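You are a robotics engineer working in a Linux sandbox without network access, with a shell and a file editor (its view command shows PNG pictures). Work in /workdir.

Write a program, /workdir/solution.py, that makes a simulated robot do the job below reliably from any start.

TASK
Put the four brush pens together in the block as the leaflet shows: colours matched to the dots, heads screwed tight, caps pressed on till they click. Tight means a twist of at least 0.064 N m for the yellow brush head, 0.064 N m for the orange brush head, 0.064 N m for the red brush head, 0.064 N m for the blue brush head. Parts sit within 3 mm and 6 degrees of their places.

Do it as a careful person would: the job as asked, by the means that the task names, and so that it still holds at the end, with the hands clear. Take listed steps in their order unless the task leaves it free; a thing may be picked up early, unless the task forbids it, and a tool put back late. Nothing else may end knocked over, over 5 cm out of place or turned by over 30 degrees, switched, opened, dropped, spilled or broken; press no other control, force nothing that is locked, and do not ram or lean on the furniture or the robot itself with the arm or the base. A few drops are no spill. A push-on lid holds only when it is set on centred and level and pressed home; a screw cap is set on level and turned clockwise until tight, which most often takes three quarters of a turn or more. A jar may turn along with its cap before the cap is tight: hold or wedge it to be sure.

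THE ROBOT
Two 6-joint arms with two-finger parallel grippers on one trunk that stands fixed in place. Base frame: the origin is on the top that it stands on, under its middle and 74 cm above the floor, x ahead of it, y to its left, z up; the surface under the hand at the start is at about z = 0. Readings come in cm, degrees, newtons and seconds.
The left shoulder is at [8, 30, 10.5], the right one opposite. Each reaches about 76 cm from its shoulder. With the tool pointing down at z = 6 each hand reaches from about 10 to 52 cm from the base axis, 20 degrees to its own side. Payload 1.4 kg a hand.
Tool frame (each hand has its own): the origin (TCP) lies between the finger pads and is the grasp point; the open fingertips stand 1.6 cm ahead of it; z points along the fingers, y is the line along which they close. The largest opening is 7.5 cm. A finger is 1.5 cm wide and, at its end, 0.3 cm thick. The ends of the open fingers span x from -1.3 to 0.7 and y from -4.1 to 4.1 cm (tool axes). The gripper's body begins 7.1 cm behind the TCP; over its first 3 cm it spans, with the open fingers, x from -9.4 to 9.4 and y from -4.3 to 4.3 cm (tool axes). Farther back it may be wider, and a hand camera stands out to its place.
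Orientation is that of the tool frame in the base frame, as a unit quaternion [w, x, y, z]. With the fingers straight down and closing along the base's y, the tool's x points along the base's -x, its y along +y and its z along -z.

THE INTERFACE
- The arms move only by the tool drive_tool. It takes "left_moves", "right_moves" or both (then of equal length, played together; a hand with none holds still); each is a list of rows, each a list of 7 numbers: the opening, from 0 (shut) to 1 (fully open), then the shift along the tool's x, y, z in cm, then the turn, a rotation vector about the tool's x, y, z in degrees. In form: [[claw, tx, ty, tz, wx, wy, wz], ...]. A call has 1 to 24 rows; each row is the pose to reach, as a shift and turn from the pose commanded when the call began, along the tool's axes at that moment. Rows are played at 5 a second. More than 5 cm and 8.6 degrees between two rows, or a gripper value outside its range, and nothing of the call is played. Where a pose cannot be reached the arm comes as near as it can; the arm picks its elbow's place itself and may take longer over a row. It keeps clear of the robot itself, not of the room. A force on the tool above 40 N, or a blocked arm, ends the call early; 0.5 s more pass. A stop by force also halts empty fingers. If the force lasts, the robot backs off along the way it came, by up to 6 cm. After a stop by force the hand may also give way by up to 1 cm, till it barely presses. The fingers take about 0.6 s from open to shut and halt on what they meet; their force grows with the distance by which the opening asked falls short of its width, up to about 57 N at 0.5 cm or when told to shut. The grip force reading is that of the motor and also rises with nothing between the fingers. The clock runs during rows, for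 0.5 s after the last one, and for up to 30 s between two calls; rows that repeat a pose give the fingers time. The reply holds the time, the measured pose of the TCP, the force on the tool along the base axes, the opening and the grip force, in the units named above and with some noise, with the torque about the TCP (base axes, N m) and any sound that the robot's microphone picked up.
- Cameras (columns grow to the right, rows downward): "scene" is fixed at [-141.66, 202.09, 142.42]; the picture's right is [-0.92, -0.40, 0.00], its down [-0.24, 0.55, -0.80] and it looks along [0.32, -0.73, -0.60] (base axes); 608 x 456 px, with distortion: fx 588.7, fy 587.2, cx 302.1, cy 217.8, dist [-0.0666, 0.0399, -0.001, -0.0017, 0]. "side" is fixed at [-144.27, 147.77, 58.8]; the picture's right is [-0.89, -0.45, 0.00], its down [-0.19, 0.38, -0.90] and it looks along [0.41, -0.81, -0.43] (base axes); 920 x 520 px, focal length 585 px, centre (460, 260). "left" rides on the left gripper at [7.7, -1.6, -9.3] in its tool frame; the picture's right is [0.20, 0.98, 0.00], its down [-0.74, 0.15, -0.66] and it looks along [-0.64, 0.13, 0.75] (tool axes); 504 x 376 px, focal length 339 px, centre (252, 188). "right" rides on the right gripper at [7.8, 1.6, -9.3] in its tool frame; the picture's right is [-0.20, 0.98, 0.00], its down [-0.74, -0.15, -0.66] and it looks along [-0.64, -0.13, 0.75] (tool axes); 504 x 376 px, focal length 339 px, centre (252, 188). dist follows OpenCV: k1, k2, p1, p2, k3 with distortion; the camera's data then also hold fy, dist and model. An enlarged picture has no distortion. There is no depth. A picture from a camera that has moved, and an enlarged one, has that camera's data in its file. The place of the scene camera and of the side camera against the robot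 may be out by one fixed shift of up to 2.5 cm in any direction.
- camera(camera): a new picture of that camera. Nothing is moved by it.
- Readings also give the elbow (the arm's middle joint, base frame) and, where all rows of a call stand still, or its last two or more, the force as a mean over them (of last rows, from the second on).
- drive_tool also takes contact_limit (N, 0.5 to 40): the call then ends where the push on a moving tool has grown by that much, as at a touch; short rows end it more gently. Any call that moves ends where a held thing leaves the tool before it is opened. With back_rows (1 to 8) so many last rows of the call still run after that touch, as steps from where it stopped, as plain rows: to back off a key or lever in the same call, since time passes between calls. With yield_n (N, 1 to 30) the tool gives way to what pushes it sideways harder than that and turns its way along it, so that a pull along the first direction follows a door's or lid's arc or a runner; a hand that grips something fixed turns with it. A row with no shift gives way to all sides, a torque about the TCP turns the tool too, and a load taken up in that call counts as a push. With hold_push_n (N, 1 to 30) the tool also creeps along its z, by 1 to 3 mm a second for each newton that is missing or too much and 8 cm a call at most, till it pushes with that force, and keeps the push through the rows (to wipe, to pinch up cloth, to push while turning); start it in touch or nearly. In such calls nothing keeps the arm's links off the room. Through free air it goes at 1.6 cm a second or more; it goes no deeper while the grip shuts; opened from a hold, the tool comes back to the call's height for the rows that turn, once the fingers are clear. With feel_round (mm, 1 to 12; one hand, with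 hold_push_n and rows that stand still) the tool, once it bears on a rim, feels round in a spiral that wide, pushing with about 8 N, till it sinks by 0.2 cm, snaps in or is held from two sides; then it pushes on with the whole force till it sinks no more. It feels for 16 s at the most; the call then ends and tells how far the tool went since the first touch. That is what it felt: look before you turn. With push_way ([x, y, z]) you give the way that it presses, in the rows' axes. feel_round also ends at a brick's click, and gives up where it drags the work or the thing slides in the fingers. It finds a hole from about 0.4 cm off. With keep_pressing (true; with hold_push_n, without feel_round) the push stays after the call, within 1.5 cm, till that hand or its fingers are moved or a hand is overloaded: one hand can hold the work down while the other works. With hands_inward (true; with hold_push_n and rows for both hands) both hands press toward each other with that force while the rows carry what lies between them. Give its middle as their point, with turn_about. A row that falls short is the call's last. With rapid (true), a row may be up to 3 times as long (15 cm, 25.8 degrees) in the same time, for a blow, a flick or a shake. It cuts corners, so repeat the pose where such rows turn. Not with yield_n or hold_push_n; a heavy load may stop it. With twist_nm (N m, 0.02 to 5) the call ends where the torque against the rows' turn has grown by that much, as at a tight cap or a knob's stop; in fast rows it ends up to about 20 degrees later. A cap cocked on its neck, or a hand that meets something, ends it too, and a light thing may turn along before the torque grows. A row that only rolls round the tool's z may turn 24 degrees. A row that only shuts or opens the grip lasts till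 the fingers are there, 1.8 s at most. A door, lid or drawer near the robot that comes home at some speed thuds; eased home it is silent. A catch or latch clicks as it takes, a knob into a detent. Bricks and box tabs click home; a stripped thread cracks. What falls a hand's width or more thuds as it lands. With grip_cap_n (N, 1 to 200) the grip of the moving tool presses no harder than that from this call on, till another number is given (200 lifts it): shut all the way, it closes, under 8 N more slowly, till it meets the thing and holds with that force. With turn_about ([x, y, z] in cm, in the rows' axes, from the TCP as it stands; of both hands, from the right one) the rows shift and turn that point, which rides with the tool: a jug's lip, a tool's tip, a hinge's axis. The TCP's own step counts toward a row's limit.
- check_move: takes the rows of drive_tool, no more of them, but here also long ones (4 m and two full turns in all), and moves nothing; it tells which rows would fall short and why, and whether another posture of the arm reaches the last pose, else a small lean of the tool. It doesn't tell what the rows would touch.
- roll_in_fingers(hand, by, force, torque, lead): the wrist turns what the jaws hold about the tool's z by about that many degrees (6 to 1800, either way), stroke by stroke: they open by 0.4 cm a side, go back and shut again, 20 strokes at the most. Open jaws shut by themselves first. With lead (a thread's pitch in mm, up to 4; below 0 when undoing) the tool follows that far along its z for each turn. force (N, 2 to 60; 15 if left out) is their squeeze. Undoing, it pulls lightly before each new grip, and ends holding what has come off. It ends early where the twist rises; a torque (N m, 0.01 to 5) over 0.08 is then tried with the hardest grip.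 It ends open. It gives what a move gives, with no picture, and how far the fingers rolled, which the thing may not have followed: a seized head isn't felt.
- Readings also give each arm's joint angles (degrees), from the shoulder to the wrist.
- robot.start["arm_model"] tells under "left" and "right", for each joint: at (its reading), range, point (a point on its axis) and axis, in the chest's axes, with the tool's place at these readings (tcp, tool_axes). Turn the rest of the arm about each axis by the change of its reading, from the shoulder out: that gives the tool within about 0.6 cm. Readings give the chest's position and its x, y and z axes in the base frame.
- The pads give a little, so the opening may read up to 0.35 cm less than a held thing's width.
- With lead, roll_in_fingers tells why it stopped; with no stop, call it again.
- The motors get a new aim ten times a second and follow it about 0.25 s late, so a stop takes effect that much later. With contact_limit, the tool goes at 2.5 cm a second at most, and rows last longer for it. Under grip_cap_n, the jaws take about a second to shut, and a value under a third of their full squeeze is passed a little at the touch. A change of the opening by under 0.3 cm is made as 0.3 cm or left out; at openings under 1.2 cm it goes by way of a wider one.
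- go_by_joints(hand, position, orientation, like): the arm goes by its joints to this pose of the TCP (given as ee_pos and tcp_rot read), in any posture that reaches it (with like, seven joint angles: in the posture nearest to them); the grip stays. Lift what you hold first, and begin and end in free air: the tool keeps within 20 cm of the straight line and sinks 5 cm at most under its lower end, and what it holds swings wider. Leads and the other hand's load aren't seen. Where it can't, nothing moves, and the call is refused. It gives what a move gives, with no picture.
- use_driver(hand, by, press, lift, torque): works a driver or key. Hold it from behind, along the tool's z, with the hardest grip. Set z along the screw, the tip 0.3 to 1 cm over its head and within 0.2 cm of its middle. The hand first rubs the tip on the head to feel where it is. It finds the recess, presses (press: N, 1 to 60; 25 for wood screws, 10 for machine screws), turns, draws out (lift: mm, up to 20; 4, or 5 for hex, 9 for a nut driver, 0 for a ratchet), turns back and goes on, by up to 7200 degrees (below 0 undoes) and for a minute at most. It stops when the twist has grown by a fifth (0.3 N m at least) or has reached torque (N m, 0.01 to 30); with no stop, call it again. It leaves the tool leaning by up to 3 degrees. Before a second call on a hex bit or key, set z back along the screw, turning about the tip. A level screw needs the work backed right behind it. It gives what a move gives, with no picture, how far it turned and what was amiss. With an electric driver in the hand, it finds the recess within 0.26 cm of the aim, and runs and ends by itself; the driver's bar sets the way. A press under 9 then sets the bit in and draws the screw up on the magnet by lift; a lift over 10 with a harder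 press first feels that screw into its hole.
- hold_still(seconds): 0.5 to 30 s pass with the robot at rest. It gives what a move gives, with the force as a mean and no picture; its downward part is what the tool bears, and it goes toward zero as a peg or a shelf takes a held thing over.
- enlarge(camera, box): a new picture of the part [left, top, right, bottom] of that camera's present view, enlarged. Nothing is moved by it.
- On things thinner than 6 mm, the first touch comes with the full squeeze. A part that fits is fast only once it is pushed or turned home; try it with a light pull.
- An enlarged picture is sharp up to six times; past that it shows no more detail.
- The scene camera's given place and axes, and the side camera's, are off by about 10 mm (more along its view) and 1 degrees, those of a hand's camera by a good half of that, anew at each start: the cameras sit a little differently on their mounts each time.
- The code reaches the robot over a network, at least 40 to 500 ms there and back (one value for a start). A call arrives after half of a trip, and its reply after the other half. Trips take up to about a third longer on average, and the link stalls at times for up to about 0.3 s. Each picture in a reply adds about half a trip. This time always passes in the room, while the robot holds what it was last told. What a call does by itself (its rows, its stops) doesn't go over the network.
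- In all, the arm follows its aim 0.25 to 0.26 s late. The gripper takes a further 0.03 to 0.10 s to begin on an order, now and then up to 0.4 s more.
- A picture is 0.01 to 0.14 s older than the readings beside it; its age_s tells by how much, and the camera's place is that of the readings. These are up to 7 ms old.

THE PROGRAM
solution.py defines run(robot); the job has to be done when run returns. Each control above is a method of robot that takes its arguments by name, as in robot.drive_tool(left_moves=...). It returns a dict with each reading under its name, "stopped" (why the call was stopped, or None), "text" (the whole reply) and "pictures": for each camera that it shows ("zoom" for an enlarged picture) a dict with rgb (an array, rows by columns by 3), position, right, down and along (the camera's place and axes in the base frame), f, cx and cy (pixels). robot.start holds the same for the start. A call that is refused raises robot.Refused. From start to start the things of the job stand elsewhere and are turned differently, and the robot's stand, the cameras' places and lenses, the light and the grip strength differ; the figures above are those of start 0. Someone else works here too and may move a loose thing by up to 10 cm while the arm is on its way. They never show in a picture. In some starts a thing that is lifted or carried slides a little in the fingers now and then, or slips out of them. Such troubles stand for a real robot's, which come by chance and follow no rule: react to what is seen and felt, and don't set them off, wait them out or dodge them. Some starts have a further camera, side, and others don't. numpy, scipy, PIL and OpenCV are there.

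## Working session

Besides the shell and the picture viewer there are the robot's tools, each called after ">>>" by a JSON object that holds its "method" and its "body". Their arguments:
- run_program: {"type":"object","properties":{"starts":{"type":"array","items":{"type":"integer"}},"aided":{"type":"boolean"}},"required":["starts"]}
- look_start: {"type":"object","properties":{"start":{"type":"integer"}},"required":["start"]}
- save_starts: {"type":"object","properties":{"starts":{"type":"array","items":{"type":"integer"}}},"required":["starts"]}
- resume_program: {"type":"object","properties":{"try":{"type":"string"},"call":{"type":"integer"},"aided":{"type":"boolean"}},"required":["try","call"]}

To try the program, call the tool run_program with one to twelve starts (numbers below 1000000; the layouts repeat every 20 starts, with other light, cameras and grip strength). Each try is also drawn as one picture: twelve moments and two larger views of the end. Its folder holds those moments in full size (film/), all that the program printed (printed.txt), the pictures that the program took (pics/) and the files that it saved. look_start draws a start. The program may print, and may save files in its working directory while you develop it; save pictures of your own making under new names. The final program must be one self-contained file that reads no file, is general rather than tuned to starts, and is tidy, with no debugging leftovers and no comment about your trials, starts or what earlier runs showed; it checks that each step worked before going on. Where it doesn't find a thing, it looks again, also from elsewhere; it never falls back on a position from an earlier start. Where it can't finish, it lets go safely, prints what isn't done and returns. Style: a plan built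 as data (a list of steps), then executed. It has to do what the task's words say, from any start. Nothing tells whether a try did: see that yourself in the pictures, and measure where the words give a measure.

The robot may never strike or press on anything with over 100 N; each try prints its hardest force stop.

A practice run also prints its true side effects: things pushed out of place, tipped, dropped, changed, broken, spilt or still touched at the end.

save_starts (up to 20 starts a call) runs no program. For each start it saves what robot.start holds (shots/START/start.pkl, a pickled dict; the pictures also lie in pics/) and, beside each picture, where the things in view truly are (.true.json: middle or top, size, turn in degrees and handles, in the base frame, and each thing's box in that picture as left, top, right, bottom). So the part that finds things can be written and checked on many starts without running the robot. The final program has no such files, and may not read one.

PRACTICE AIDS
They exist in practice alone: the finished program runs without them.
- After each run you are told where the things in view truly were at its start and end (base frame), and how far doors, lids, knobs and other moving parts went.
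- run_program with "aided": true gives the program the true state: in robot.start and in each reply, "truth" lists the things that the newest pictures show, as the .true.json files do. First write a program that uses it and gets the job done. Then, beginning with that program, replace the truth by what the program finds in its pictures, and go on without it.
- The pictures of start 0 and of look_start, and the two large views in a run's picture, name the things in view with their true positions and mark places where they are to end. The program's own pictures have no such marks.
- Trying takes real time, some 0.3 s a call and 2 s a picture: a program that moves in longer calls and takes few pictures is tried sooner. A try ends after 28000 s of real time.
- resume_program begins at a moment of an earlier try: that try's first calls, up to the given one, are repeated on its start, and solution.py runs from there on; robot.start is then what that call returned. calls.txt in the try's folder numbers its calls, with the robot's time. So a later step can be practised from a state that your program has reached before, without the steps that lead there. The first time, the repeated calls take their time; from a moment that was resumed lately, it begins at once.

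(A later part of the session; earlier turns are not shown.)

```bash
cd /workdir && cat src/e_arm.py; sed -n 1,80p src/j_handle.py; cat b.sh final.sh n.sh; sed -n 1120,1135p runs/019_start102/calls.txt
```

```text
# ---------------------------------------------------------------------- arms

class Trouble(Exception):
    """A step did not go as planned."""


def strides(poses):
    """How far each pose is shifted, and how far it is turned, from the one before."""
    steps = inv(poses[:-1]) @ poses[1:]
    return np.linalg.norm([steps[:, :3, 3], rotvec(steps[:, :3, :3])], axis=2)


def gravity_torque(hand, q):
    """What the arm's own weight does to each joint, in N m."""
    shoulder, elbow, wrist, knuckle, tool = links(hand, q[..., None, :] + 1e-4 * np.eye(7, 6))
    palm = tool @ np.array([-4.0, 0, -11, 1])
    energy = 0.0981 * (0.75 * shoulder + 1.25 * elbow + 0.95 * wrist + 0.4 * knuckle + 0.9 * palm[..., :3])[..., 2]
    return (energy[..., 6:] - energy[..., :6]) / 1e-4


class Calibration:
    """How an arm's true pose differs from its readings, learnt from its pictures of the bench.

    The values are: the root's pose (6), the camera's seat (6), and for the joints their zeros (6),
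    their sag under weight (5), the wrist's play (3) and the swing's backlash (1).
    """

    USUAL = np.r_[np.zeros(18), 0.03, 0.005, 0.27, 0.22, 0.02, 0.12, 0.12, 0.12, -0.09] * DEG
    SPREAD = np.r_[1.2, 1.2, 0.4, np.array([0.8, 1.2, 1.5]) * DEG, [0.5] * 3,
                   np.r_[[0.4] * 3, [1.6] * 6, 0.02, 0.02, 0.12, 0.15, 0.1, [0.06] * 3, 0.04] * DEG]
    NOISE = np.diag(np.r_[[0.04] * 3, [0.07 * DEG] * 3] ** 2)

    def __init__(self, hand, mount):
        self.hand, self.mount = hand, mount
        self.state, self.covariance = np.zeros(len(self.USUAL)), np.eye(len(self.USUAL))
        self.views, self.fingers = [], None

    def unpack(self, state=None):
        values = self.USUAL + self.SPREAD * (self.state if state is None else state)
        root = pose(arm_root(self.hand))
        return root @ nudge(values[:6]) @ inv(root), self.mount @ nudge(values[6:12]), values[12:]

    def joint_terms(self, q, sense):
        """What each of the joints' values adds to each joint: (..., 6, 15)."""
        torque = gravity_torque(self.hand, q)[..., None] * np.eye(6)
        backlash = np.eye(6, 1) * np.asarray(sense)[..., None, None] + 0 * torque[..., :1]
        return np.concatenate([np.eye(6) + 0 * torque, torque[..., 1:], np.tanh(torque[..., 3:] / 0.03), backlash], -1)

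    def tool(self, q, sense=0.0):
        root, _, joints = self.unpack()
        return root @ forward(self.hand, q + self.joint_terms(q, sense) @ joints)

    def rough_room(self, tools):
        return solve(self.hand, inv(self.unpack()[0]) @ tools)[1]

    def joints(self, tools, sense=0.0):
        """The readings at which the tool truly has these poses, and their room to the limits."""
        root, _, joints = self.unpack()
        true, room = solve(self.hand, inv(root) @ tools)
        q = true - self.joint_terms(true - joints[:6], sense) @ joints
        return q, np.minimum(room, np.minimum(q - LOW, HIGH - q).min(-1))

    def balls(self, q, local):
        root, _, joints = self.unpack()
        centres, radii = arm_balls(self.hand, q + self.joint_terms(q, 0.0) @ joints, local)
        return apply(root, centres), radii

    def misses(self, q, sense, cameras, pivots):
        """How far the modelled cameras are from the given ones, and how that changes with the state."""
        terms, out = self.joint_terms(q, sense), []
        for step in np.eye(len(self.state) + 1, len(self.state), -1) * 1e-3:
            root, mount, joints = self.unpack(self.state + step)
            off = pose(-pivots) @ root @ forward(self.hand, q + terms @ joints) @ mount @ inv(cameras) @ pose(pivots)
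            if self.fingers is not None:
                off = np.concatenate([off, [mount @ inv(self.fingers)]])
            out.append(np.hstack([off[:, :3, 3], rotvec(off[:, :3, :3])]))
        return out[0], np.stack([(row - out[0]) / 1e-3 for row in out[1:]], -1)

    def doubt(self, q, sense, camera, pivot):
        """The ways in which a modelled camera pose may still be wrong, as a fit's spread."""
        slope = self.misses(q[None], np.array([sense]), camera[None], pivot[None])[1][0]
        return np.linalg.cholesky(2 * slope @ self.covariance @ slope.T + 8 * self.NOISE)

    def add(self, q, sense, camera, pivot, information):
        weight = 1.5 * information @ np.linalg.inv(np.eye(6) + 1.5 * self.NOISE @ information)
        self.views = [view for view in self.views if np.abs(view[0] - q).max() > 4 * DEG]
        self.views.append((q, sense, camera, pivot, weight))
        self.update()

    def update(self):
        *views, weights = (np.array(column) for column in zip(*self.views))
        if self.fingers is not None:
            weights = np.concatenate([weights, [np.diag(np.r_[[0.03] * 3, [0.5 * DEG] * 3] ** -2)]])
        for _ in range(3 if len(weights) < 12 else 1):
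            miss, slope = self.misses(*views)
            surprise = np.einsum("ni,nij,nj->n", miss, weights, miss)
            for trust in range(3):
                weighted = (weights / (1 + trust * surprise / 80)[:, None, None]) @ slope
                self.covariance = np.linalg.inv(np.einsum("nik,nil->kl", weighted, slope) + np.eye(len(self.state)))
                step = -self.covariance @ (np.einsum("nik,ni->k", weighted, miss) + self.state)
                surprise = np.einsum("ni,nij,nj->n", miss + slope @ step, weights, miss + slope @ step)
            self.state = self.state + step


class Arm:
    """One arm: its commands, its readings and what it holds. Poses are true ones unless called read."""

    FRICTION = np.array([0.08, 0.13, 0.12, 0.53, 0.47, 0.55]) * DEG
    GIVE = np.array([0.13, 0.13, 0.13, 4.5, 4.5, 4.5]) * DEG / 100  # for each N cm

    def __init__(self, robot, hand):
        self.robot, self.hand = robot, hand
        self.take(robot.start)
        picture = robot.start["pictures"].get(hand) or robot.camera(camera=hand)["pictures"][hand]
        self.model = Calibration(hand, inv(self.read) @ camera_pose(picture))
        self.command, self.aim, self.in_step = self.read, self.q, True
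        self.lead, self.trim, self.sent_trim = np.zeros((3, 6))
        self.opening, self.load, self.grip = MAX_OPEN, None, None
        self.tints, self.shunned, self.clicks, self.tries = [], [], 0, 0

    def take(self, reply):
        self.read = reading_pose(reply, self.hand)
        self.q = solve(self.hand, self.read)[0]
        self.width = reply[self.hand + "_grip_width"]
        self.force = np.array(reply.get(self.hand + "_mean force") or reply[self.hand + "_wrist_force"], float)
        self.torque = np.array(reply[self.hand + "_wrist_torque"], float)

    @property
    def sense(self):
        return self.lead[0] / self.FRICTION[0]

    @property
    def tool(self):
        return self.model.tool(self.q, self.sense)

    def balls(self, q=None, width=None):
        load = None if self.load is None else self.load.balls(self.grip)
        local = hand_balls(self.hand, self.width if width is None else width, load)
        return self.model.balls(self.q[None] if q is None else q, local)

    def bodies(self, tool=None):
        tool = self.tool if tool is None else tool
        return [(FINGERS[s], tool @ pose(s * self.width / 2 * EY)) for s in FINGERS] + [(PALM, tool)]

    def play(self, commands, **options):
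        """Sends poses, as they are to be read, as rows. Returns the last reply."""
        for first in range(0, len(commands), 24):
            chunk = commands[first:first + 24]
            steps = np.array([as_six(inv(self.command) @ command) for command in chunk]) / np.repeat([1, DEG], 3)
            rows = [[float(self.opening / MAX_OPEN), *map(float, step)] for step in steps]
            shift, turn = strides(np.array([self.command, *chunk]))
            rapid = {"rapid": True} if shift.max() > 4.8 or turn.max() > 8.2 * DEG else {}
            try:
                reply = self.robot.drive_tool(**{self.hand + "_moves": rows}, **rapid, **options)
            except self.robot.Refused:
                self.lose_step()
                raise
            self.command = chunk[-1]
            self.take(reply)
            self.clicks += any(line.startswith("heard") and ("snap" in line or "click" in line)
                               for line in reply["text"].lower().splitlines())
            if reply["stopped"]:
                self.lose_step()
                break
        if self.load is not None:
            self.load.frame = self.tool @ self.grip
            if self.width < self.load.radius:
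                part, self.load = self.load, None
                part.lose()
                raise Trouble(f"the {part.name} slipped out of the {self.hand} hand")
        return reply

    def lose_step(self):
        """After a call that moved by itself, the commanded pose is known only roughly."""
        self.command, self.aim, self.in_step = self.read, self.q, False
        self.lead, self.trim, self.sent_trim = np.zeros((3, 6))

    def get_in_step(self):
        """Commands the present pose outright, in free air."""
        try:
            reply = self.robot.go_by_joints(hand=self.hand, position=[float(x) for x in self.read[:3, 3]],
                                            orientation=quaternion(self.read[:3, :3]),
                                            like=reading_from_joints(self.hand, self.q))
        except self.robot.Refused:
            return
        self.lose_step()
        self.take(reply)
        self.in_step = True

    def follow(self, corners, speed=18.0, turn=34.0, rest=1, care=1.0):
        """Moves through corners in joint space, leading each joint by its friction.

        speed (cm/s) and turn (degrees/s) are divided by care, which may differ from corner to corner.
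        """
        legs = [np.linspace(a, b, 10 + int(np.abs(b - a).max() / (0.2 * DEG)))
                for a, b in zip([self.aim, *corners], corners)]
        path = np.vstack(legs)
        leads, self.sent_trim = np.linspace(self.sent_trim, self.trim, len(path)), self.trim
        for lead, step in zip(leads, np.diff(path, axis=0, prepend=path[:1])):
            self.lead = np.clip(self.lead + step * self.FRICTION / (0.1 * DEG), -self.FRICTION, self.FRICTION)
            lead += self.lead
        poses = np.concatenate([[self.command], forward(self.hand, path + leads)])
        seconds = (strides(poses) / [[speed], [turn * DEG]]).max(0)
        seconds = np.cumsum(seconds * np.repeat(np.broadcast_to(care, len(legs)), [len(leg) for leg in legs]))
        count = int(5 * seconds[-1]) + 1
        pace = np.r_[0.4, np.ones(count - 1), 0.5, 0.2] if count > 2 else np.ones(count)
        rows = np.searchsorted(seconds, np.cumsum(pace)[:-1] / pace.sum() * seconds[-1]) + 1
        self.aim = path[-1]
        return self.play(list(poses[rows]) + [poses[-1]] * (1 + rest))

    def glide(self, tool, **options):
        """Moves the tool along a straight line."""
        start = self.model.tool(self.aim, self.sense)
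        way = as_six(inv(start) @ tool)
        count = int(np.linalg.norm(way[:3]) + np.linalg.norm(way[3:]) / (3 * DEG)) + 1
        return self.trace(np.array([start @ nudge(way * (i + 1) / count) for i in range(count)]), **options)

    def trace(self, tools, **options):
        """Moves the tool through poses that lie close together."""
        start, start_room = self.model.joints(self.model.tool(self.aim, self.sense))
        swing = self.model.joints(tools)[0][:, 0] - start[0]
        q, room = self.model.joints(tools, np.clip(self.sense + swing / (0.1 * DEG), -1, 1))
        if room.min() < min(start_room, 0) - DEG:
            raise Trouble(f"the {self.hand} arm does not reach that far")
        return self.follow(list(q), **options)

    def offset(self, tool, point):
        """Where a point of the tool (in its frame) is from where it would be at a pose."""
        return apply(self.tool, point) - apply(tool, point)

    def steer(self, tool, point):
        """Trims the next moves of the three big joints by how far a point of the tool is off its place at a pose."""
        miss = self.offset(tool, point)
        change = np.linalg.solve(levers(self.hand, self.aim, point)[:3].T, -0.7 * miss.clip(-0.3, 0.3))
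        self.trim = self.trim + np.r_[change.clip(-DEG, DEG), 0, 0, 0]

    def feel_in(self, tool, point, rim, widest):
        """Leans a point of the tool lightly on a rim, and circles ever wider till it sinks past that.

        The rim is a height over the point's place at a pose.
        """
        free, lever = self.trim, levers(self.hand, self.aim, point)[:, 2]
        self.trim = free - self.GIVE * lever * np.clip(0.55 / (self.GIVE @ lever ** 2), 1.4, 6.0)
        stopped, turn = self.glide(shifted(tool, rim * EZ), speed=1.6)["stopped"], np.linspace(0, 1, 13)[1:, None]
        first = height = self.offset(tool, point)[2]
        note("feel", self.load, 0.0, self.offset(tool, point), self.force)
        for radius in np.arange(0.1, widest, 0.06):
            if stopped or height < np.clip(first, rim, rim + 0.2) - 0.2:
                break
            spiral = (radius + 0.06 * turn) * (np.cos(2 * np.pi * turn) * EX + np.sin(2 * np.pi * turn) * EY)
            stopped = self.trace(pose(spiral + rim * EZ) @ tool, speed=2.5, rest=0)["stopped"]
            height = self.offset(tool, point)[2]
            note("feel", self.load, radius, self.offset(tool, point), self.force)
        if stopped:
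            raise Trouble(f"the {self.hand} arm was stopped while it felt its way")
        self.trim = free
        self.glide(shifted(tool, (height - 0.2) * EZ), speed=3.0)

    def push(self, tool, point, end, most, till_click=False):
        """Drives a point of the tool straight down, to a height over its place at a pose or to the most force.

        The soft joints are led by as much as the force bends them, which keeps the tool on its line.
        """
        free, force, moved, height = self.trim, np.clip(self.force[2], 0, 8), 0.1, self.offset(tool, point)[2]
        clicks = self.clicks if till_click else np.inf
        for _ in range(70):
            lever = levers(self.hand, self.aim, point)[:, 2]
            if height < end + 0.05 or self.force[2] > most or force > 1.6 * most or self.clicks > clicks:
                break
            goal = max(height - np.clip(2 * moved, 0.1, 0.3 + 0.5 * (height > end + 1.5)), end)
            here, there = self.model.joints(np.array([shifted(tool, h * EZ) for h in (height, goal)]), self.sense)[0]
            self.sent_trim, self.aim = self.sent_trim + self.aim - here, here
            self.trim = free - self.GIVE * lever * max(force, 0)
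            if self.follow([there], speed=3.0, turn=12.0)["stopped"]:
                raise Trouble(f"the {self.hand} arm was stopped while it pushed")
            miss = self.offset(tool, point)
            moved, height = height - miss[2], miss[2]
            force += np.clip((height - goal) / (self.GIVE @ lever ** 2) + 1.5 * (moved < 0.08), -4, 4)
            note("push", miss, moved, force, self.force, self.width)
            if np.linalg.norm(miss[:2]) > 0.9:
                break
        self.trim = free
        self.glide(shifted(tool, (height + 0.01 * force) * EZ), speed=4.0)
        return self.offset(tool, point)[2]

    def set_opening(self, opening, squeeze=200.0):
        self.opening = opening
        return self.play([self.command] * 3, grip_cap_n=float(squeeze))


# --------------------------------------------------------- picking and placing

SQUEEZE = {"barrel": 25, "cartridge": 20, "head": 25, "cap": 20}
PUSH = {"barrel": 10, "cartridge": 18, "cap": 4}
PAST_RIM = {"barrel": 2.45, "cartridge": 7.86, "head": 0.5, "cap": 1.0}  # over the seat
HOVER = 1.2
HIGHEST = {"barrel": 1.5, "cartridge": 4.0, "head": 0.8, "cap": 0.8}  # over the seat, to let go
CRAMPED = 0.22


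def reach_for(arm, tool, part):
    """Brings the open fingers round a part along a straight line, steering on the way."""
    away, free = arm.offset(tool, PAD), arm.force
    for distance in (2.6, 1.8, 1.0, 0.5, 0.0):
        if distance < np.linalg.norm(away) - 0.3:
            step = shifted(tool, distance * unit(away))
            stopped, miss = arm.glide(step, speed=4.0)["stopped"], np.linalg.norm(arm.offset(step, PAD))
            if stopped or miss > 0.6 or (miss > 0.25 and np.linalg.norm(arm.force - free) > 8):
                arm.shunned.append(arm.q)
                raise Trouble(f"the fingers met something on their way to the {part.name}")
            if distance:
                arm.steer(step, PAD)


def lower(arm, tool, point, touch, end):
    """Lowers a point of the tool in steps, steering till it may touch. Returns the height at which it stops.

    All heights are over the point's place at a pose.
    """
    free, start = arm.force[2], arm.offset(tool, point)[2]
    for height in np.linspace(start, end, max(int((start - end) / 0.38), 0) + 2)[1:]:
        step = shifted(tool, height * EZ)
        if arm.glide(step, speed=2.0)["stopped"]:
            raise Trouble(f"the {arm.hand} arm was stopped on its way down")
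        short = arm.offset(step, point)[2]
        note("lower", height, arm.offset(step, point), arm.force, free)
        if short > 0.38 or (short > 0.12 and arm.force[2] > free + 5):
            break
        if height > touch + 0.1:
            arm.steer(step, point)
            free = arm.force[2]
    return arm.offset(tool, point)[2]


def pick(cell, part, transfer):
    arm, (frame, tool, side_room) = cell.arms[transfer.hand], transfer.pick
    opening = 2 * (part.radius + side_room)
    cell.approach(arm, tool, opening)
    shot = cell.look(arm)
    if not still_there(cell, shot, part):
        part.lose()
        recognise(shot, cell.bench)
        raise Trouble(f"the {part.name} is no longer where it was")
    reach_for(arm, tool, part)
    arm.set_opening(0.0, SQUEEZE[part.kind])
    note("grip", part, arm.width, arm.force, arm.offset(tool, PAD), np.arccos(-(inv(frame) @ tool)[2, 2]) / DEG)
    if not -0.5 < arm.width - 2 * part.radius < 0.3:
        arm.set_opening(opening)
        part.lose()
        raise Trouble(f"the fingers did not close on the {part.name}")
    arm.load, arm.grip, arm.tries, part.held = part, squared(inv(arm.tool) @ frame), 0, True
    arm.glide(shifted(tool, transfer.source.rise * EZ), speed=4.0, rest=0)
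    cell.back_out(arm)
    return arm


def let_go(cell, arm, side_room):
    part, arm.load = arm.load, None
    part.held, part.mounted = False, cell.bench.on_pen(part)
    arm.set_opening(2 * (part.radius + side_room))
    cell.back_out(arm)


def tool_for(arm, frame, like):
    """The tool's pose that puts the held part at a frame, with the part's spin that brings it nearest to like."""
    tools = frame @ spins(arm.load.kind, 1) @ inv(arm.grip)
    return tools[np.einsum("nij,ij->n", tools[:, :3, :3], like[:3, :3]).argmax()]

#!/bin/sh
cd /workdir && cat src/[a-z]_*.py exp/dev.py exp/$1.py > solution.py && python -m pyflakes solution.py 2>/dev/null | head; python -c "import ast;ast.parse(open('/workdir/solution.py').read())"
#!/bin/sh
cd /workdir && cat src/[a-z]_*.py | grep -v '^ *note(' > solution.py && python - <<'E'
import ast,re,collections
s=open('/workdir/solution.py').read(); t=ast.parse(s); c=collections.Counter(re.findall(r'\w+',s))
for i,l in enumerate(s.split('\n')):
    if len(l)>120: print('long',i+1,l)
for n in ast.walk(t):
    nm=getattr(n,'name',None) or (n.id if isinstance(n,ast.Name) and isinstance(n.ctx,ast.Store) else n.attr if isinstance(n,ast.Attribute) and isinstance(n.ctx,ast.Store) else None)
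    if nm and c[nm]==1: print('unused',nm)
    if isinstance(n,ast.FunctionDef):
        st={x.id for x in ast.walk(n) if isinstance(x,ast.Name) and isinstance(x.ctx,ast.Store)}|{a.arg for a in n.args.args}; ld={x.id for x in ast.walk(n) if isinstance(x,ast.Name) and isinstance(x.ctx,ast.Load)}
        if st-ld-{'_','self'}: print('local',n.name,st-ld-{'_','self'})
ld={x.attr for x in ast.walk(t) if isinstance(x,ast.Attribute) and isinstance(x.ctx,ast.Load)}
print('attrs',{x.attr for x in ast.walk(t) if isinstance(x,ast.Attribute) and isinstance(x.ctx,ast.Store)}-ld, 'note' in c, len(s.split('\n')))
import builtins,symtable
def g(tb): return {x.get_name() for x in tb.get_symbols() if x.is_global() and x.is_referenced()}.union(*map(g,tb.get_children()))
ns={}; exec(s,ns); print('undefined',g(symtable.symtable(s,'s','exec'))-set(ns)-set(dir(builtins)))
E
#!/bin/sh
# n.sh run start from to
grep -v 'joints allow\|found ' /workdir/runs/$(printf %03d $1)_start$2/notes.txt | awk -v a=${3:-0} -v b=${4:-99999} '{if($1~/^#/)n=substr($1,2)+0; if(n>=a&&n<=b)print}' | sed 's/ t[0-9]* c[0-9]*//; s/  */ /g; s/\[ /[/g' | cut -c1-200
1120 2027.2 s drive_tool
1121 2028.3 s drive_tool
1122 2029.5 s drive_tool
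1123 2030.7 s drive_tool
1124 2033.2 s drive_tool
1125 2035.0 s drive_tool
1126 2036.0 s drive_tool
1127 2039.3 s drive_tool
1128 2045.1 s drive_tool
1129 2046.8 s drive_tool
1130 2048.2 s drive_tool
1131 2052.3 s drive_tool
1132 2052.5 s camera
1133 2053.1 s camera
1134 2055.2 s drive_tool
1135 2056.5 s drive_tool
```

```bash
cd /workdir && cat src/g_cell.py src/h_grasp.py
```

```text
# ---------------------------------------------------- moving about and looking

def tool_pose(position, yaw, tilt):
    return pose(position, about(2, yaw) @ about(1, -tilt) @ DOWN)


class Cell:
    """The robot and its bench."""

    def __init__(self, robot):
        self.robot, self.bench, self.rng = robot, Bench(), np.random.default_rng(0)
        self.arms = {hand: Arm(robot, hand) for hand in HANDS}

    def other(self, arm):
        return self.arms[OTHER[arm.hand]]

    def nearest_first(self, point):
        return sorted(self.arms.values(), key=lambda arm: np.linalg.norm(point - arm_root(arm.hand)))

    def clearance(self, arm, q, width=None, alone=False):
        centres, radii = arm.balls(q, width)
        gap = gaps(centres, radii, self.bench.ground() + self.bench.obstacles()).min(1)
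        if alone:
            return gap
        others, other_radii = self.other(arm).balls()
        return np.minimum(gap, ball_gaps(centres, radii, others[0], other_radii) - 1.0)

    def route(self, arm, goal):
        ends = np.array([arm.aim, goal])
        at_ends, full = self.clearance(arm, ends) - 0.15, 2.0 if len(arm.model.views) > 3 else 3.0

        def free(q):
            away = np.abs(q[:, None] - ends).max(2) / DEG
            return self.clearance(arm, q) > np.minimum(full, (at_ends + 0.04 * away).min(1))

        return find_path(*ends, free, self.rng)

    def travel(self, arm, goal):
        """Takes the arm through free air to the goal's joints; the other arm gives way."""
        self.make_room(arm, goal[None])
        if not arm.in_step:
            arm.get_in_step()
        path = self.route(arm, goal)
        if path is None:
            self.retire(self.other(arm))
            path = self.route(arm, goal) or self.route(arm, goal)
        self.take_path(arm, path)

    def take_path(self, arm, path):
        if path is None:
            raise Trouble(f"no free way for the {arm.hand} arm")
        arm.trim, corners = np.zeros(6), np.vstack([joint_line(a, b)[1:] for a, b in zip(path, path[1:])])
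        gap = ndimage.minimum_filter1d(self.clearance(arm, corners), 5)
        stopped = arm.follow(corners, care=3.0 / gap.clip(0.8, 3.0))["stopped"]
        if stopped:
            raise Trouble(f"the {arm.hand} arm was stopped on its way: {stopped}")
        lag = as_six(inv(forward(arm.hand, arm.aim)) @ arm.read)
        if np.linalg.norm(lag[:3]) > 0.6 or np.linalg.norm(lag[3:]) > 2 * DEG:
            arm.get_in_step()
            arm.follow(path[-1:])

    def make_room(self, arm, q):
        others, other_radii = self.other(arm).balls()
        if ball_gaps(*arm.balls(q), others[0], other_radii).min() < 2.5:
            self.retire(self.other(arm))

    def way_home(self, arm):
        """A path to a posture on the arm's own side, high over the bench; or None."""
        s = SIDE[arm.hand]
        homes = solve(arm.hand, np.array([tool_pose((25, y * s, 21), 2.5 * (y - 30) * s * DEG, 25 * DEG)
                                          for y in (38, 35, 32, 29)]))[0]
        if not arm.in_step:
            arm.get_in_step()
        return self.route(arm, homes[self.clearance(arm, homes, MAX_OPEN, alone=True).clip(0, 4).argmax()])

    def retire(self, arm):
        path = self.way_home(arm)
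        if path is None:
            self.take_path(self.other(arm), self.way_home(self.other(arm)))
            path = self.way_home(arm)
        self.take_path(arm, path)

    def way_out(self, arm, tool, width):
        """The nearest pose in free air that a straight line from a pose among things leads to."""
        back = -tool[:3, 2] if tool[2, 2] < 0.05 else EZ
        lengths = np.arange(0, 10.1, 0.5)
        tools = pose(tool[:3, 3] + unit([EZ, EZ + back, back])[:, None] * lengths[:, None], tool[:3, :3])
        q, room = arm.model.joints(tools)
        gap = self.clearance(arm, q.reshape(-1, 6), width, alone=True).reshape(room.shape)
        fine = (room > min(room[0, 0] - 1e-6, 1.5 * DEG)) & (gap > min(gap[0, 0], 0.35) - 0.15)
        worth = np.where(np.logical_and.accumulate(fine, 1), np.minimum(gap, 1.5) - 0.02 * lengths, -np.inf)
        return tools[np.unravel_index(worth.argmax(), worth.shape)]

    def back_out(self, arm):
        arm.glide(self.way_out(arm, arm.model.tool(arm.aim, arm.sense), arm.width), speed=6.0, rest=0)

    def approach(self, arm, tool, opening):
        """Brings the open hand to the start of a straight line onto a pose."""
        q = arm.model.joints(np.array([self.way_out(arm, tool, opening), tool]))[0]
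        self.make_room(arm, q)
        arm.opening = arm.width = opening
        self.travel(arm, q[0])

    def arrive(self, arm, tool):
        """Takes the hand through free air and then along a straight line to a pose."""
        q = arm.model.joints(np.array([self.way_out(arm, tool, arm.width), tool]))[0]
        self.make_room(arm, q)
        self.travel(arm, q[0])
        arm.glide(tool, speed=4.0)

    def random_views(self, arm, point, distance, elevation, count):
        """Joints, and the camera's places, that show a point above the fingers from all sides within the ranges."""
        def angles(low, high):
            return self.rng.uniform(low, high, count) * DEG

        up = np.arcsin(self.rng.uniform(*np.sin(np.array(elevation) * DEG), count))
        axes = about(2, angles(-180, 180)) @ about(1, np.pi / 2 + up) @ about(2, angles(-180, 180))
        eyes = point - axes[:, :, 2] * self.rng.uniform(*distance, (count, 1))
        tools = pose(eyes, axes @ about(0, -angles(7, 16)) @ about(1, angles(-9, 9))) @ inv(arm.model.unpack()[1])
        some = np.flatnonzero(arm.model.rough_room(tools) > 3 * DEG)
        q, room = arm.model.joints(tools[some])
        return q[room > 3 * DEG], eyes[some][room > 3 * DEG]

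    def viewpoint(self, arm, point, distance, elevation, cost=None, must_see=None, skip=(), avoid=None):
        """The cheapest joints that show a point to the arm's camera from within the ranges, or None.

        The other arm is taken to have the joints to avoid; without them it may have to give way.
        """
        q, eyes = self.random_views(arm, point, distance, elevation, 10000)
        others, other_radii = self.other(arm).balls(avoid)
        body = np.r_[:N_HAND, -N_LINK:0]
        fine, hidden = np.ones(len(q), bool), np.zeros(len(q), bool)
        for target in [point] if must_see is None else must_see:
            hidden |= balls_block(target, eyes, others[0, body], 1.1 * other_radii[body])
            for solid in self.bench.obstacles(skip):
                if solid.distance(target) > 0.05:
                    fine &= ~solid.blocks(target, eyes)
        fine &= ~hidden | (avoid is None)
        q, eyes, hidden, second_best = q[fine], eyes[fine], hidden[fine], None
        order = np.argsort(np.abs(q - arm.q).max(1) + (cost(q, unit(point - eyes)) if cost else 0) + 50 * hidden)
        for first in range(0, len(order), 150):
            some = order[first:first + 150]
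            some = some[self.clearance(arm, q[some], MAX_OPEN, alone=True) > (2.0 if len(arm.model.views) > 3 else 3.5)]
            if len(some) and second_best is None and avoid is None:
                second_best = q[some[0]]
            for centres in others:
                some = some[ball_gaps(*arm.balls(q[some], MAX_OPEN), centres, other_radii) > 3.2]
            if len(some):
                return q[some[0]]
        return second_best

    def look_at(self, arms, point, distance, elevation, **wishes):
        """A picture of a point by the first of the arms that can take it, or None."""
        for arm in arms:
            q = self.viewpoint(arm, point, distance, elevation, **wishes) if arm.load is None else None
            if q is not None:
                if self.clearance(arm, arm.q[None], MAX_OPEN)[0] > 0.5:
                    arm.opening = arm.width = MAX_OPEN
                self.travel(arm, q)
                if arm.opening < MAX_OPEN:
                    arm.set_opening(MAX_OPEN)
                return self.look(arm)
        return None

    def snap(self, arm):
        picture = self.robot.camera(camera=arm.hand)["pictures"][arm.hand]
        arm.q = solve(arm.hand, camera_pose(picture) @ inv(arm.model.mount))[0]
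        tint = mat_colour(picture["rgb"]) if len(arm.tints) < 10 else None
        if tint is not None:
            arm.tints.append(MAT_TINT / tint / (MAT_TINT / tint).mean())
        shot = Shot(picture, np.median(arm.tints or [np.ones(3)], 0), arm.tool @ arm.model.unpack()[1])
        shot.covers, shot.arm = arm.bodies() + self.other(arm).bodies(), arm
        return shot

    def enlarge(self, shot, point, size):
        """A closer picture of a thing of some size, from a camera that has not moved since the shot."""
        pixel = shot.project(point)
        half = shot.size * max(size * shot.f / np.linalg.norm(point - shot.camera[:3, 3]) / shot.size[1], 0.36) / 2
        if half[0] > 0.4 * shot.size[0] or not shot.shows(pixel):
            return shot
        corner = np.clip(pixel - half, 0, shot.size - 2 * half)
        box_ = [int(value) for value in (*corner, *(corner + 2 * half))]
        picture = self.robot.enlarge(camera=shot.arm.hand, box=box_)["pictures"]["zoom"]
        near = Shot(picture, shot.gain, shot.camera)
        near.covers, near.arm = shot.covers, shot.arm
        return near

    def look(self, arm, shot=None):
        """Takes a picture, measures its pose on the bench and learns from that."""
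        shot, bench, tool = shot or self.snap(arm), self.bench, arm.tool
        if bench.frame is None:
            return shot
        pivot, block = tool[:3, 3], bench.block
        doubt = arm.model.doubt(arm.q, arm.sense, shot.camera, pivot)
        fit = fit_bench(shot, bench, doubt, pivot)
        if fit.match < 0.78 and arm.model.fingers is not None:
            wider = fit_bench(shot, bench, 3 * doubt, pivot)
            note("poor look", arm.hand, fit.match, fit.count, wider.match, wider.count)
            if follow_block(shot, bench, doubt, pivot, max(1.25 * fit.support, 1.12 * wider.support)):
                fit = fit_bench(shot, bench, doubt, pivot)
            elif wider.match > 0.7 and wider.support > 1.4 * fit.support:
                fit = wider
        if fit.count > 60 and fit.match > 0.45:
            correction = bench.frame @ inv(fit.frame)
            shot.camera = correction @ shot.camera
            shot.covers = arm.bodies(correction @ tool) + self.other(arm).bodies()
            arm.model.add(arm.q, arm.sense, shot.camera, pivot, fit.information)
            read_dots(shot, bench)
        if np.abs(as_six(inv(block) @ bench.block) * np.repeat([1, BLOCK_HALF[1]], 3)).max() > 0.7:
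            raise Trouble("the block has been moved")
        return shot

    def find_bench(self):
        for x, y, distance in ((33, 3, 38), (33, -6, 34), (33, 12, 34), (28, 0, 30), (38, 0, 30), (33, 3, 42)):
            for arm in self.nearest_first(np.array([x, y, 0])):
                shot = self.look_at([arm], np.array([x, y, 4.0]), (distance - 4, distance + 4), (45, 75),
                                    cost=lambda q, sight: -3 * sight[:, 0], avoid=self.other(arm).q[None])
                self.bench.frame = self.bench.block = None if shot is None else find_block(shot)
                if self.bench.frame is not None:
                    return self.look(arm, shot)
                self.retire(arm)
        raise Trouble("the block is nowhere to be seen")

    def survey(self, arm):
        """Looks over the arm's half of the bench from varied postures, which also calibrates the arm."""
        def novelty(q, sight):
            known = np.array([view[0] for view in arm.model.views] + [arm.q])
            return -1.5 * np.minimum(np.linalg.norm(q[:, None] - known, axis=2).min(1), 1.2)

        shots = []
        for x, y, near, low in ((0, 3, 24, 45), (2, 20, 28, 45), (-3, 33, 28, 55), (9, 30, 24, 60), (8, 26, 22, 30),
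                                (-5, 14, 24, 55), (0, 2, 18, 55), (0, -3, 18, 25), (0, 0, 18, 25)):
            point = apply(self.bench.frame, (x, y * SIDE[arm.hand], 3))
            shot = self.look_at([arm], point, (near, near + 8), (low, low + 30), cost=novelty, must_see=[],
                                avoid=self.other(arm).q[None])
            if shot is not None and len(arm.model.views) > 1:
                recognise(shot, self.bench)
                shots = shots[-4:] + [shot]
        if len(arm.model.views) < 5:
            raise Trouble(f"the {arm.hand} camera does not make out the bench")
        self.find_fingers(arm, shots)
        self.retire(arm)

    def find_fingers(self, arm, shots):
        """Measures how the camera sits on the hand from the fingers in its pictures."""
        mount = arm.model.unpack()[1]
        for shot in shots:
            shot.camera, shot.covers = mount, []
        pieces = [piece.moved(frame) for pieces, frame in arm.bodies(np.eye(4)) for piece in pieces]
        fit = Fit(shots, pieces, np.eye(4), np.r_[[0.3] * 3, [0.05 * DEG] * 2, 0.5 * DEG], spacing=3.0)
        if fit.match > 0.5:
            arm.model.fingers = inv(fit.frame) @ mount
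            arm.model.update()

    def search(self, wanted, near=None):
        """Looks over the table, nearest places first, till the wanted parts are found."""
        bench = self.bench
        spots = apply(bench.frame, [(x, y, 2.0) for x in np.arange(-30, 33, 2.0) for y in np.arange(-60, 71, 2.0)])
        spots = spots[gaps(spots, 0.0, bench.obstacles()) > 0.7]
        spots = spots[np.min([np.linalg.norm(spots - arm_root(hand), axis=1) for hand in HANDS], 0) < 62]
        order = np.maximum(-bench.inside_mat(spots), 0) if near is None else np.linalg.norm(spots - near, axis=1)
        times_seen = np.zeros(len(spots))
        for _ in range(30):
            if all(part.frame is not None for part in wanted):
                return
            spot = spots[(order + 14 * times_seen).argmin()]
            close = np.linalg.norm(spots - spot, axis=1)
            point = np.average(spots[close < 10], 0, 0.2 ** times_seen[close < 10])
            shot = self.look_at(self.nearest_first(spot), point, (22, 36), (40, 90), must_see=[spot],
                                cost=lambda q, sight: 4 * sight[:, 2] + self.rng.uniform(0, 1, len(q)))
            times_seen[close < 3] += 1
            if shot is not None:
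                recognise(shot, bench)
                times_seen += in_sight(shot, spots, bench.bodies(), 30) & (
                    np.linalg.norm(spots - shot.camera[:3, 3], axis=1) < 42)
        lost = [part.name for part in wanted if part.frame is None]
        if lost:
            raise Trouble("not found: " + ", ".join(lost))


# ------------------------------------------------------------ planning grasps

PAD = np.array([0.0, 0.0, 0.7])
FINGER_CORNERS = np.array([(0.65, 0.0, 1.55), (-0.6, 0.0, 1.5)])
GRIPS = {  # height on the part, how far the fingertips pass its axis, and what the choice costs
    "barrel": ((7.0, 1.2, 0.0), (6.5, 0.6, 0.15), (4.6, 0.55, 0.3), (2.0, 0.55, 0.5)),
    "cartridge": ((8.35, 1.2, 0.0), (7.9, 0.36, 0.3), (6.4, 0.36, 0.45), (4.6, 0.36, 0.4)),
    "head": ((1.5, 0.8, 0.0), (2.1, 0.7, 0.2), (1.0, 0.7, 0.25), (1.5, 0.4, 0.45)),
    "cap": ((2.1, 0.72, 0.0), (2.7, 0.65, 0.15), (1.3, 0.65, 0.2), (1.9, 0.4, 0.45))}
BEST_TILT = {"barrel": 30 * DEG, "cartridge": 15 * DEG, "head": 45 * DEG, "cap": 45 * DEG}
SIDE_ROOM = ((0.8, 0.0), (0.3, 0.25))  # between an open finger and the part, and its cost
LIFT = {"barrel": 3.6, "cartridge": 4.0, "head": 2.0, "cap": 2.0}
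DESCENT = {"barrel": 4.2, "cartridge": 8.6, "head": 3.4, "cap": 4.2}


def grasps(kind):
    """Tool poses in a part's frame, tilted from its axis in the plane of the fingers, and their costs."""
    poses, costs = [], []
    for tilt, (height, bite, cost) in itertools.product(np.arange(-120, 121, 15) * DEG, GRIPS[kind]):
        axes, across = about(1, -tilt) @ DOWN, np.sign(tilt) * EX
        over = max(0, ((FINGER_CORNERS - PAD) @ axes.T @ across).max() - bite)
        poses.append(pose(height * EZ - axes @ PAD - over * across, axes))
        costs.append(1 - (1 - cost) * (1 - 0.12 * abs(tilt - BEST_TILT[kind])))
    return np.array(poses), np.array(costs)


GRASPS = {kind: grasps(kind) for kind in KINDS}


def spins(kind, step=15):
    return pose(axes=about(2, np.arange(0, 360, 90 if kind == "barrel" else step) * DEG))


def ease(cell, arm, tools, opening, rise, solids):
    """How well the arm can stand at each pose and rise from it: 1 at best, below 0 not at all."""
    flat = tools.reshape(-1, 4, 4)
    out = np.full(len(flat), -1.0)
    some = np.flatnonzero((flat[:, 2, 2] < 0.1) & (arm.model.rough_room(flat) > -4 * DEG))
    if len(some):
        q, room = arm.model.joints(np.array([flat[some], shifted(flat[some], rise * EZ)]))
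        room = room.min(0)
        some, q, room = some[room > 0], q[0, room > 0], room[room > 0]
    if len(some):
        centres, radii = arm.model.balls(q, hand_balls(arm.hand, opening))
        below, beside = gaps(centres, radii, cell.bench.ground()), gaps(centres, radii, solids, 2.5)
        scores = np.clip([(room - 1.5 * DEG) / (9 * DEG), (beside[:, :N_FINGER].min(1) - 0.05) / 0.6,
                          (below[:, :N_FINGER].min(1) - 0.12) / 0.08,
                          (np.minimum(below, beside)[:, N_FINGER:].min(1) - 0.3) / 1.7], -1, 1)
        out[some] = np.where(scores.min(0) > 0, 0.8 * scores.min(0) + 0.2 * scores.mean(0), scores.min(0))
        out[some] *= 1 - 0.05 * np.abs(q[:, 4]) - 0.02 * np.abs(q[:, 5])
        for shunned in arm.shunned[-3:]:
            out[some] *= np.clip(np.abs(q - shunned).max(1) / (40 * DEG), 0.4, 1)
    return out.reshape(tools.shape[:-2])


class Station:
    """A pose at which a part may rest, and for each hand and grasp the best way to have the hand there."""

    def __init__(self, cell, part, frame, final=False, more_solids=()):
        self.frame, self.final = frame, final
        self.rise = DESCENT[part.kind] if final else LIFT[part.kind] if abs(frame[2, 2]) > 0.8 else 2.0
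        self.frames = frame @ spins(part.kind)
        if part.kind == "cartridge" and abs(frame[2, 2]) < 0.8:
            self.frames = np.concatenate([self.frames, self.frames @ part.end_for_end])
        self.tools = tools = self.frames[:, None] @ GRASPS[part.kind][0]
        slant = np.abs(tools[..., 2, 1])
        solids = cell.bench.obstacles([part]) + list(more_solids)
        scores = np.full((len(HANDS), len(SIDE_ROOM)) + slant.shape, -1.0)
        for h, hand in enumerate(HANDS):
            todo = slant < (0.75 if part.kind == "barrel" else 0.55)
            for r, (side_room, cost) in enumerate(SIDE_ROOM):
                score = ease(cell, cell.arms[hand], tools[todo], 2 * (part.radius + side_room), self.rise, solids)
                if final:
                    shut = ease(cell, cell.arms[hand], tools[todo], 2 * part.radius, 0.0, solids)
                    score = np.minimum(score, 2.5 * shut)
                scores[h, r][todo] = score * (1 - cost) * (1 - slant[todo])
                todo = todo & (scores[h, r].max(0) < 0.7) & (not final)
        scores *= cell.rng.uniform(1 - min(0.12 * part.troubles, 0.4), 1, scores.shape)
        scores = scores.reshape(len(HANDS), -1, tools.shape[1])
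        self.scores, self.best = scores.max(1), scores.max()
        self.room_index, self.spin_index = np.divmod(scores.argmax(1), len(tools))

    def choice(self, h, g):
        """The part's frame, the tool's pose and the fingers' room for a hand and a grasp."""
        spin = self.spin_index[h, g]
        return self.frames[spin], self.tools[spin, g], SIDE_ROOM[self.room_index[h, g]][0]


class Transfer:
    """The best hand and grasp to take a part from one station to another."""

    def __init__(self, part, source, target):
        least, both = np.minimum(source.scores, target.scores), source.scores + target.scores
        worth = np.where(least > 0, (0.8 * least + 0.1 * both) * (1 - GRASPS[part.kind][1]), -1)
        h, g = np.unravel_index(worth.argmax(), worth.shape)
        self.worth, self.hand, self.source, self.target = worth[h, g], HANDS[h], source, target
        self.pick, self.place = source.choice(h, g), target.choice(h, g)


def free_spots(bench, part):
    """Up to three roomy spots on the mat that are handy for both arms."""
    spots = apply(bench.frame, [(x, y, MAT_TOP) for x in (-11, -9, 9) for y in np.arange(-33, 34, 3.0)])
    room = gaps(spots + EZ, 0.0, bench.obstacles([part]), 9.0)
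    chosen = []
    for i in np.argsort(np.linalg.norm(spots - (22, 0, 0), axis=1) - 4 * np.minimum(room, 6)):
        if room[i] > part.length / 2 + 0.8 and all(np.linalg.norm(spots[i] - spot) > 8 for spot in chosen):
            chosen.append(spots[i])
    return chosen[:3]


def lying_frames(part, spot):
    return pose(spot + part.radius * EZ, lying_axes(np.arange(0, 360, 30) * DEG)) @ pose(-part.length / 2 * EZ)


def plan_transfer(cell, part, source, more_solids=()):
    """The first of the fewest comfortable transfers that bring a part to its pen, or None.

    With more_solids, which are yet to come, the way has to lead over the mat.
    """
    goal = shifted(cell.bench.seat(part), (part.kind == "cartridge") * (1.0 if part.upright else 3.0) * EZ)
    target = Station(cell, part, goal, final=True)
    routes, stations = [] if more_solids else [[Transfer(part, source, target)]], []

    def value(route):
        worths = [transfer.worth for transfer in route]
        return min(worths) * 0.55 ** (len(route) - 1) * (1 + 0.03 * np.mean(worths))

    for spot in free_spots(cell.bench, part):
        if max(map(value, routes), default=0) > 0.3:
            break
        stations += [Station(cell, part, frame, more_solids=more_solids) for frame in lying_frames(part, spot)]
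        first = [t for t in (Transfer(part, source, station) for station in stations) if t.worth > 0]
        last = [t for t in (Transfer(part, station, target) for station in stations) if t.worth > 0]
        routes += [[a, b] if a.target is b.source else [a, Transfer(part, a.target, b.source), b]
                   for a in first for b in last]
    routes = [route for route in routes if value(route) > 0]
    note("plan", part, source.best, [(t.hand, round(t.worth, 2)) for t in max(routes, key=value, default=[])])
    return max(routes, key=value)[0] if routes else None
```

```bash
cd /workdir && ls runs/019_start102/pics | grep png | sort -n | awk -F_ '$1>=1150 && $1<=1190' | tr '\n' ' '; echo; ls runs/019_start102/pics | grep zoom.png | awk -F_ '$1<1173' | wc -l; sed -n 1098,1128p runs/019_start102/calls.txt; ls exp; cat exp/dev.py | head -120; cat exp/full.py
```

```text
1157_left.png 1159_right.png 1160_zoom.png 1161_zoom.png 1163_right.png 1164_zoom.png 1166_right.png 1167_zoom.png 1173_right.png 1181_right.png 1183_right.png 1186_right.png 
41
1098 1979.2 s enlarge
1099 1984.4 s drive_tool
1100 1984.7 s camera
1101 1985.2 s enlarge
1102 1991.7 s drive_tool
1103 1992.7 s drive_tool
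1104 1993.7 s drive_tool
1105 1994.6 s go_by_joints
1106 1995.8 s drive_tool
1107 1996.0 s camera
1108 1998.5 s drive_tool
1109 2000.3 s drive_tool
1110 2004.8 s drive_tool
1111 2006.6 s drive_tool
1112 2007.7 s go_by_joints
1113 2009.1 s drive_tool
1114 2009.3 s camera
1115 2013.0 s drive_tool
1116 2013.3 s camera
1117 2019.9 s drive_tool
1118 2025.5 s drive_tool
1119 2025.7 s camera
1120 2027.2 s drive_tool
1121 2028.3 s drive_tool
1122 2029.5 s drive_tool
1123 2030.7 s drive_tool
1124 2033.2 s drive_tool
1125 2035.0 s drive_tool
1126 2036.0 s drive_tool
1127 2039.3 s drive_tool
1128 2045.1 s drive_tool
boards.pkl
common.py
dev.py
e1.py
e2.py
e3.py
e4.py
e5.py
e6.py
e7.py
e8.py
e9.py
full.py

import pickle,time,traceback,os,sys,io
np.set_printoptions(precision=2,suppress=True,linewidth=250,legacy='1.25') if np.__version__>='2' else np.set_printoptions(precision=2,suppress=True,linewidth=250)
NAMES={'barrel':'pen barrel','cartridge':'ink cartridge','head':'brush head','cap':'brush cap'}
class Rec:
    me=None
    def __init__(s,robot):
        s.r=robot; s.start=robot.start; s.Refused=robot.Refused; s.f=open('log.pkl','wb'); s.n=0; s.t=0; s.truth={}; s.txt=open('notes.txt','w'); Rec.me=s; s._w('start',{},robot.start)
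    def _w(s,name,k,r):
        s.t=r.get('t',s.t); s.truth.update({x['name']:x for x in r.get('truth') or []}); s.last=r
        r=dict(r); r['pictures']={c:{**{a:b for a,b in p.items() if a!='rgb'},'png':cv2.imencode('.png',np.ascontiguousarray(p['rgb']))[1] if c not in('scene','side') else None} for c,p in (r.get('pictures') or {}).items()}
        if name in('camera','enlarge') and 'cell' in s.__dict__: r['state']=state_of(s.cell)
        pickle.dump((name,k,r),s.f); s.f.flush()
        if name not in('camera','enlarge','start'):
            x=[l for l in r['text'].split('\n') if l and not l.startswith(('t:','left_','right_','chest','head pan','left joints allow','right joints allow'))]
            if x: note('TEXT',name,*x)
    def world(s):
        b=s.__dict__.get('cell') and s.cell.bench
        if not b or b.frame is None: return np.eye(4)
        try: B=pickle.load(open('/workdir/exp/boards.pkl','rb'))[int(os.getcwd().split('start')[-1])%20]
        except Exception: return np.eye(4)
        return B@inv(b.frame)
    def __getattr__(s,name):
        def f(**k):
            r=getattr(s.r,name)(**k); s.n+=1; s._w(name,k,r); return r
        return f
def note(*a):
    R=Rec.me; o=[]
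    for x in a:
        if isinstance(x,Part):
            t=R and R.truth.get(x.colour+' '+NAMES[x.kind]); o.append(x.name)
            if t and x.frame is not None and a[0] in('inspect','placed','line up','found'): o.append('err%s'%(apply(R.world(),x.middle)-t['centre'])+' tilt%d'%t['tilt']+(' dir%.2f'%(x.frame[:3,2]@lying_axes((t['yaw']-90)*DEG)[:,2]) if t['tilt']>45 else ''))
        else: o.append('%.2f'%x if isinstance(x,(float,np.floating)) else str(x))
    if R: print('#%d t%.0f c%.0f'%(R.n,R.t,time.process_time()),*o,file=R.txt,flush=True)
    else: print(*o)
def state_of(cell):
    def plain(o,drop): return {k:v for k,v in vars(o).items() if k not in drop}
    return pickle.dumps(dict(bench=plain(cell.bench,('parts',)),parts={k:plain(p,('pieces','radius','length')) for k,p in cell.bench.parts.items()},arms={h:(plain(a,('robot','model','load')),vars(a.model),a.load and (a.load.kind,a.load.colour)) for h,a in cell.arms.items()}))
def put_state(cell,S):
    S=pickle.loads(S); vars(cell.bench).update(S['bench'])
    for k,p in cell.bench.parts.items(): vars(p).update(S['parts'][k])
    for h,a in cell.arms.items(): A=S['arms'][h]; vars(a).update(A[0]); vars(a.model).update(A[1]); a.load=cell.bench.parts[A[2]] if len(A)>2 and A[2] else None
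    return cell
def save_state(cell):
    open('state%d.pkl'%Rec.me.n,'wb').write(state_of(cell)); note('STATE')
def load_state(robot,files):
    import glob
    cell=robot.cell=Cell(robot)
    for f in [g for p in files for g in sorted(glob.glob('/workdir/runs/'+p))[::-1]]:
        put_state(cell,open(f,'rb').read())
        if all(np.linalg.norm(cell.arms[h].read[:3,3]-robot.start[h+'_ee_pos'])<.15 for h in HANDS): note('LOADED',f); return cell
    raise Exception('no state')
def zoom(cell,arm,point,half=45):
    s=cell.snap(arm); u,v=s.project(point); u=int(np.clip(u,half,504-half)); v=int(np.clip(v,half,376-half))
    cell.robot.enlarge(camera=arm.hand,box=[u-half,v-half,u+half,v+half])
def tr(p):
    t=Rec.me.truth.get(p.colour+' '+NAMES[p.kind]); return t and {k:v for k,v in t.items() if k not in('box','name','size')}
_run,_Cell=run,Cell
_let_go=let_go; TESTED=[]
class Stop(BaseException): pass
_note=note; SEEN=collections.Counter()
def rel(p):
    a,b=(Rec.me.truth.get(p.colour+' '+NAMES[k]) for k in (p.kind,'barrel'))
    if not(a and b): return ''
    return 'T%s y%d t%d/%d'%(np.array(a['centre'])-(b['centre'] if a is not b else [*a['centre'][:2],6.4])-[0,0,SEAT[p.kind]+p.length/2-4.3],a['yaw'],a['tilt'],b['tilt'])
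def note(*a):
    if a[0] in('feel','reached','released','lifted'): a=(*a,rel(a[1]))
    _note(*a)
    if a[0]=='TROUBLE': SEEN['n']+=1
    if a[0] in('TROUBLE','STEP') and (Rec.me.t>CAP or SEEN['n']>25): raise Stop()
_print=print
def print(*a,**k):
    if not k:
        SEEN[a[0]]+=1
        if SEEN[a[0]]>1: return
        a=(a[0][:500 if 'File' in a[0] else 90],)
    _print(*a,**k)
CAP=3500
def let_go(cell,arm,room):
    p=arm.load
    _let_go(cell,arm,room); note('released',p)
def run(robot):
    global Cell
    robot=Rec(robot); cell=robot.cell=_Cell(robot); Cell=lambda r: cell
    try: _run(robot)
    except Stop: print('CAPPED')
    except Exception: note(traceback.format_exc()); print(traceback.format_exc()[-500:])
    import resource; note('END',resource.getrusage(0).ru_maxrss//1000)
```

```bash
cd /workdir && python3 - <<'E'
import glob,os
from PIL import Image, ImageDraw
W,H=504,376
fs=sorted([f for f in glob.glob('runs/019_start102/pics/*.png') if 1160<=int(os.path.basename(f).split('_')[0])<=1186],key=lambda f:int(os.path.basename(f).split('_')[0]))
out=Image.new('RGB',(W*3,H*((len(fs)+2)//3)))
for i,f in enumerate(fs):
    im=Image.open(f).convert('RGB').resize((W,H))
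    ImageDraw.Draw(im).text((4,4),os.path.basename(f),fill=(255,0,255))
    out.paste(im,((i%3)*W,(i//3)*H))
out.save('/tmp/m.png')
E
```

```text
(no output)
```

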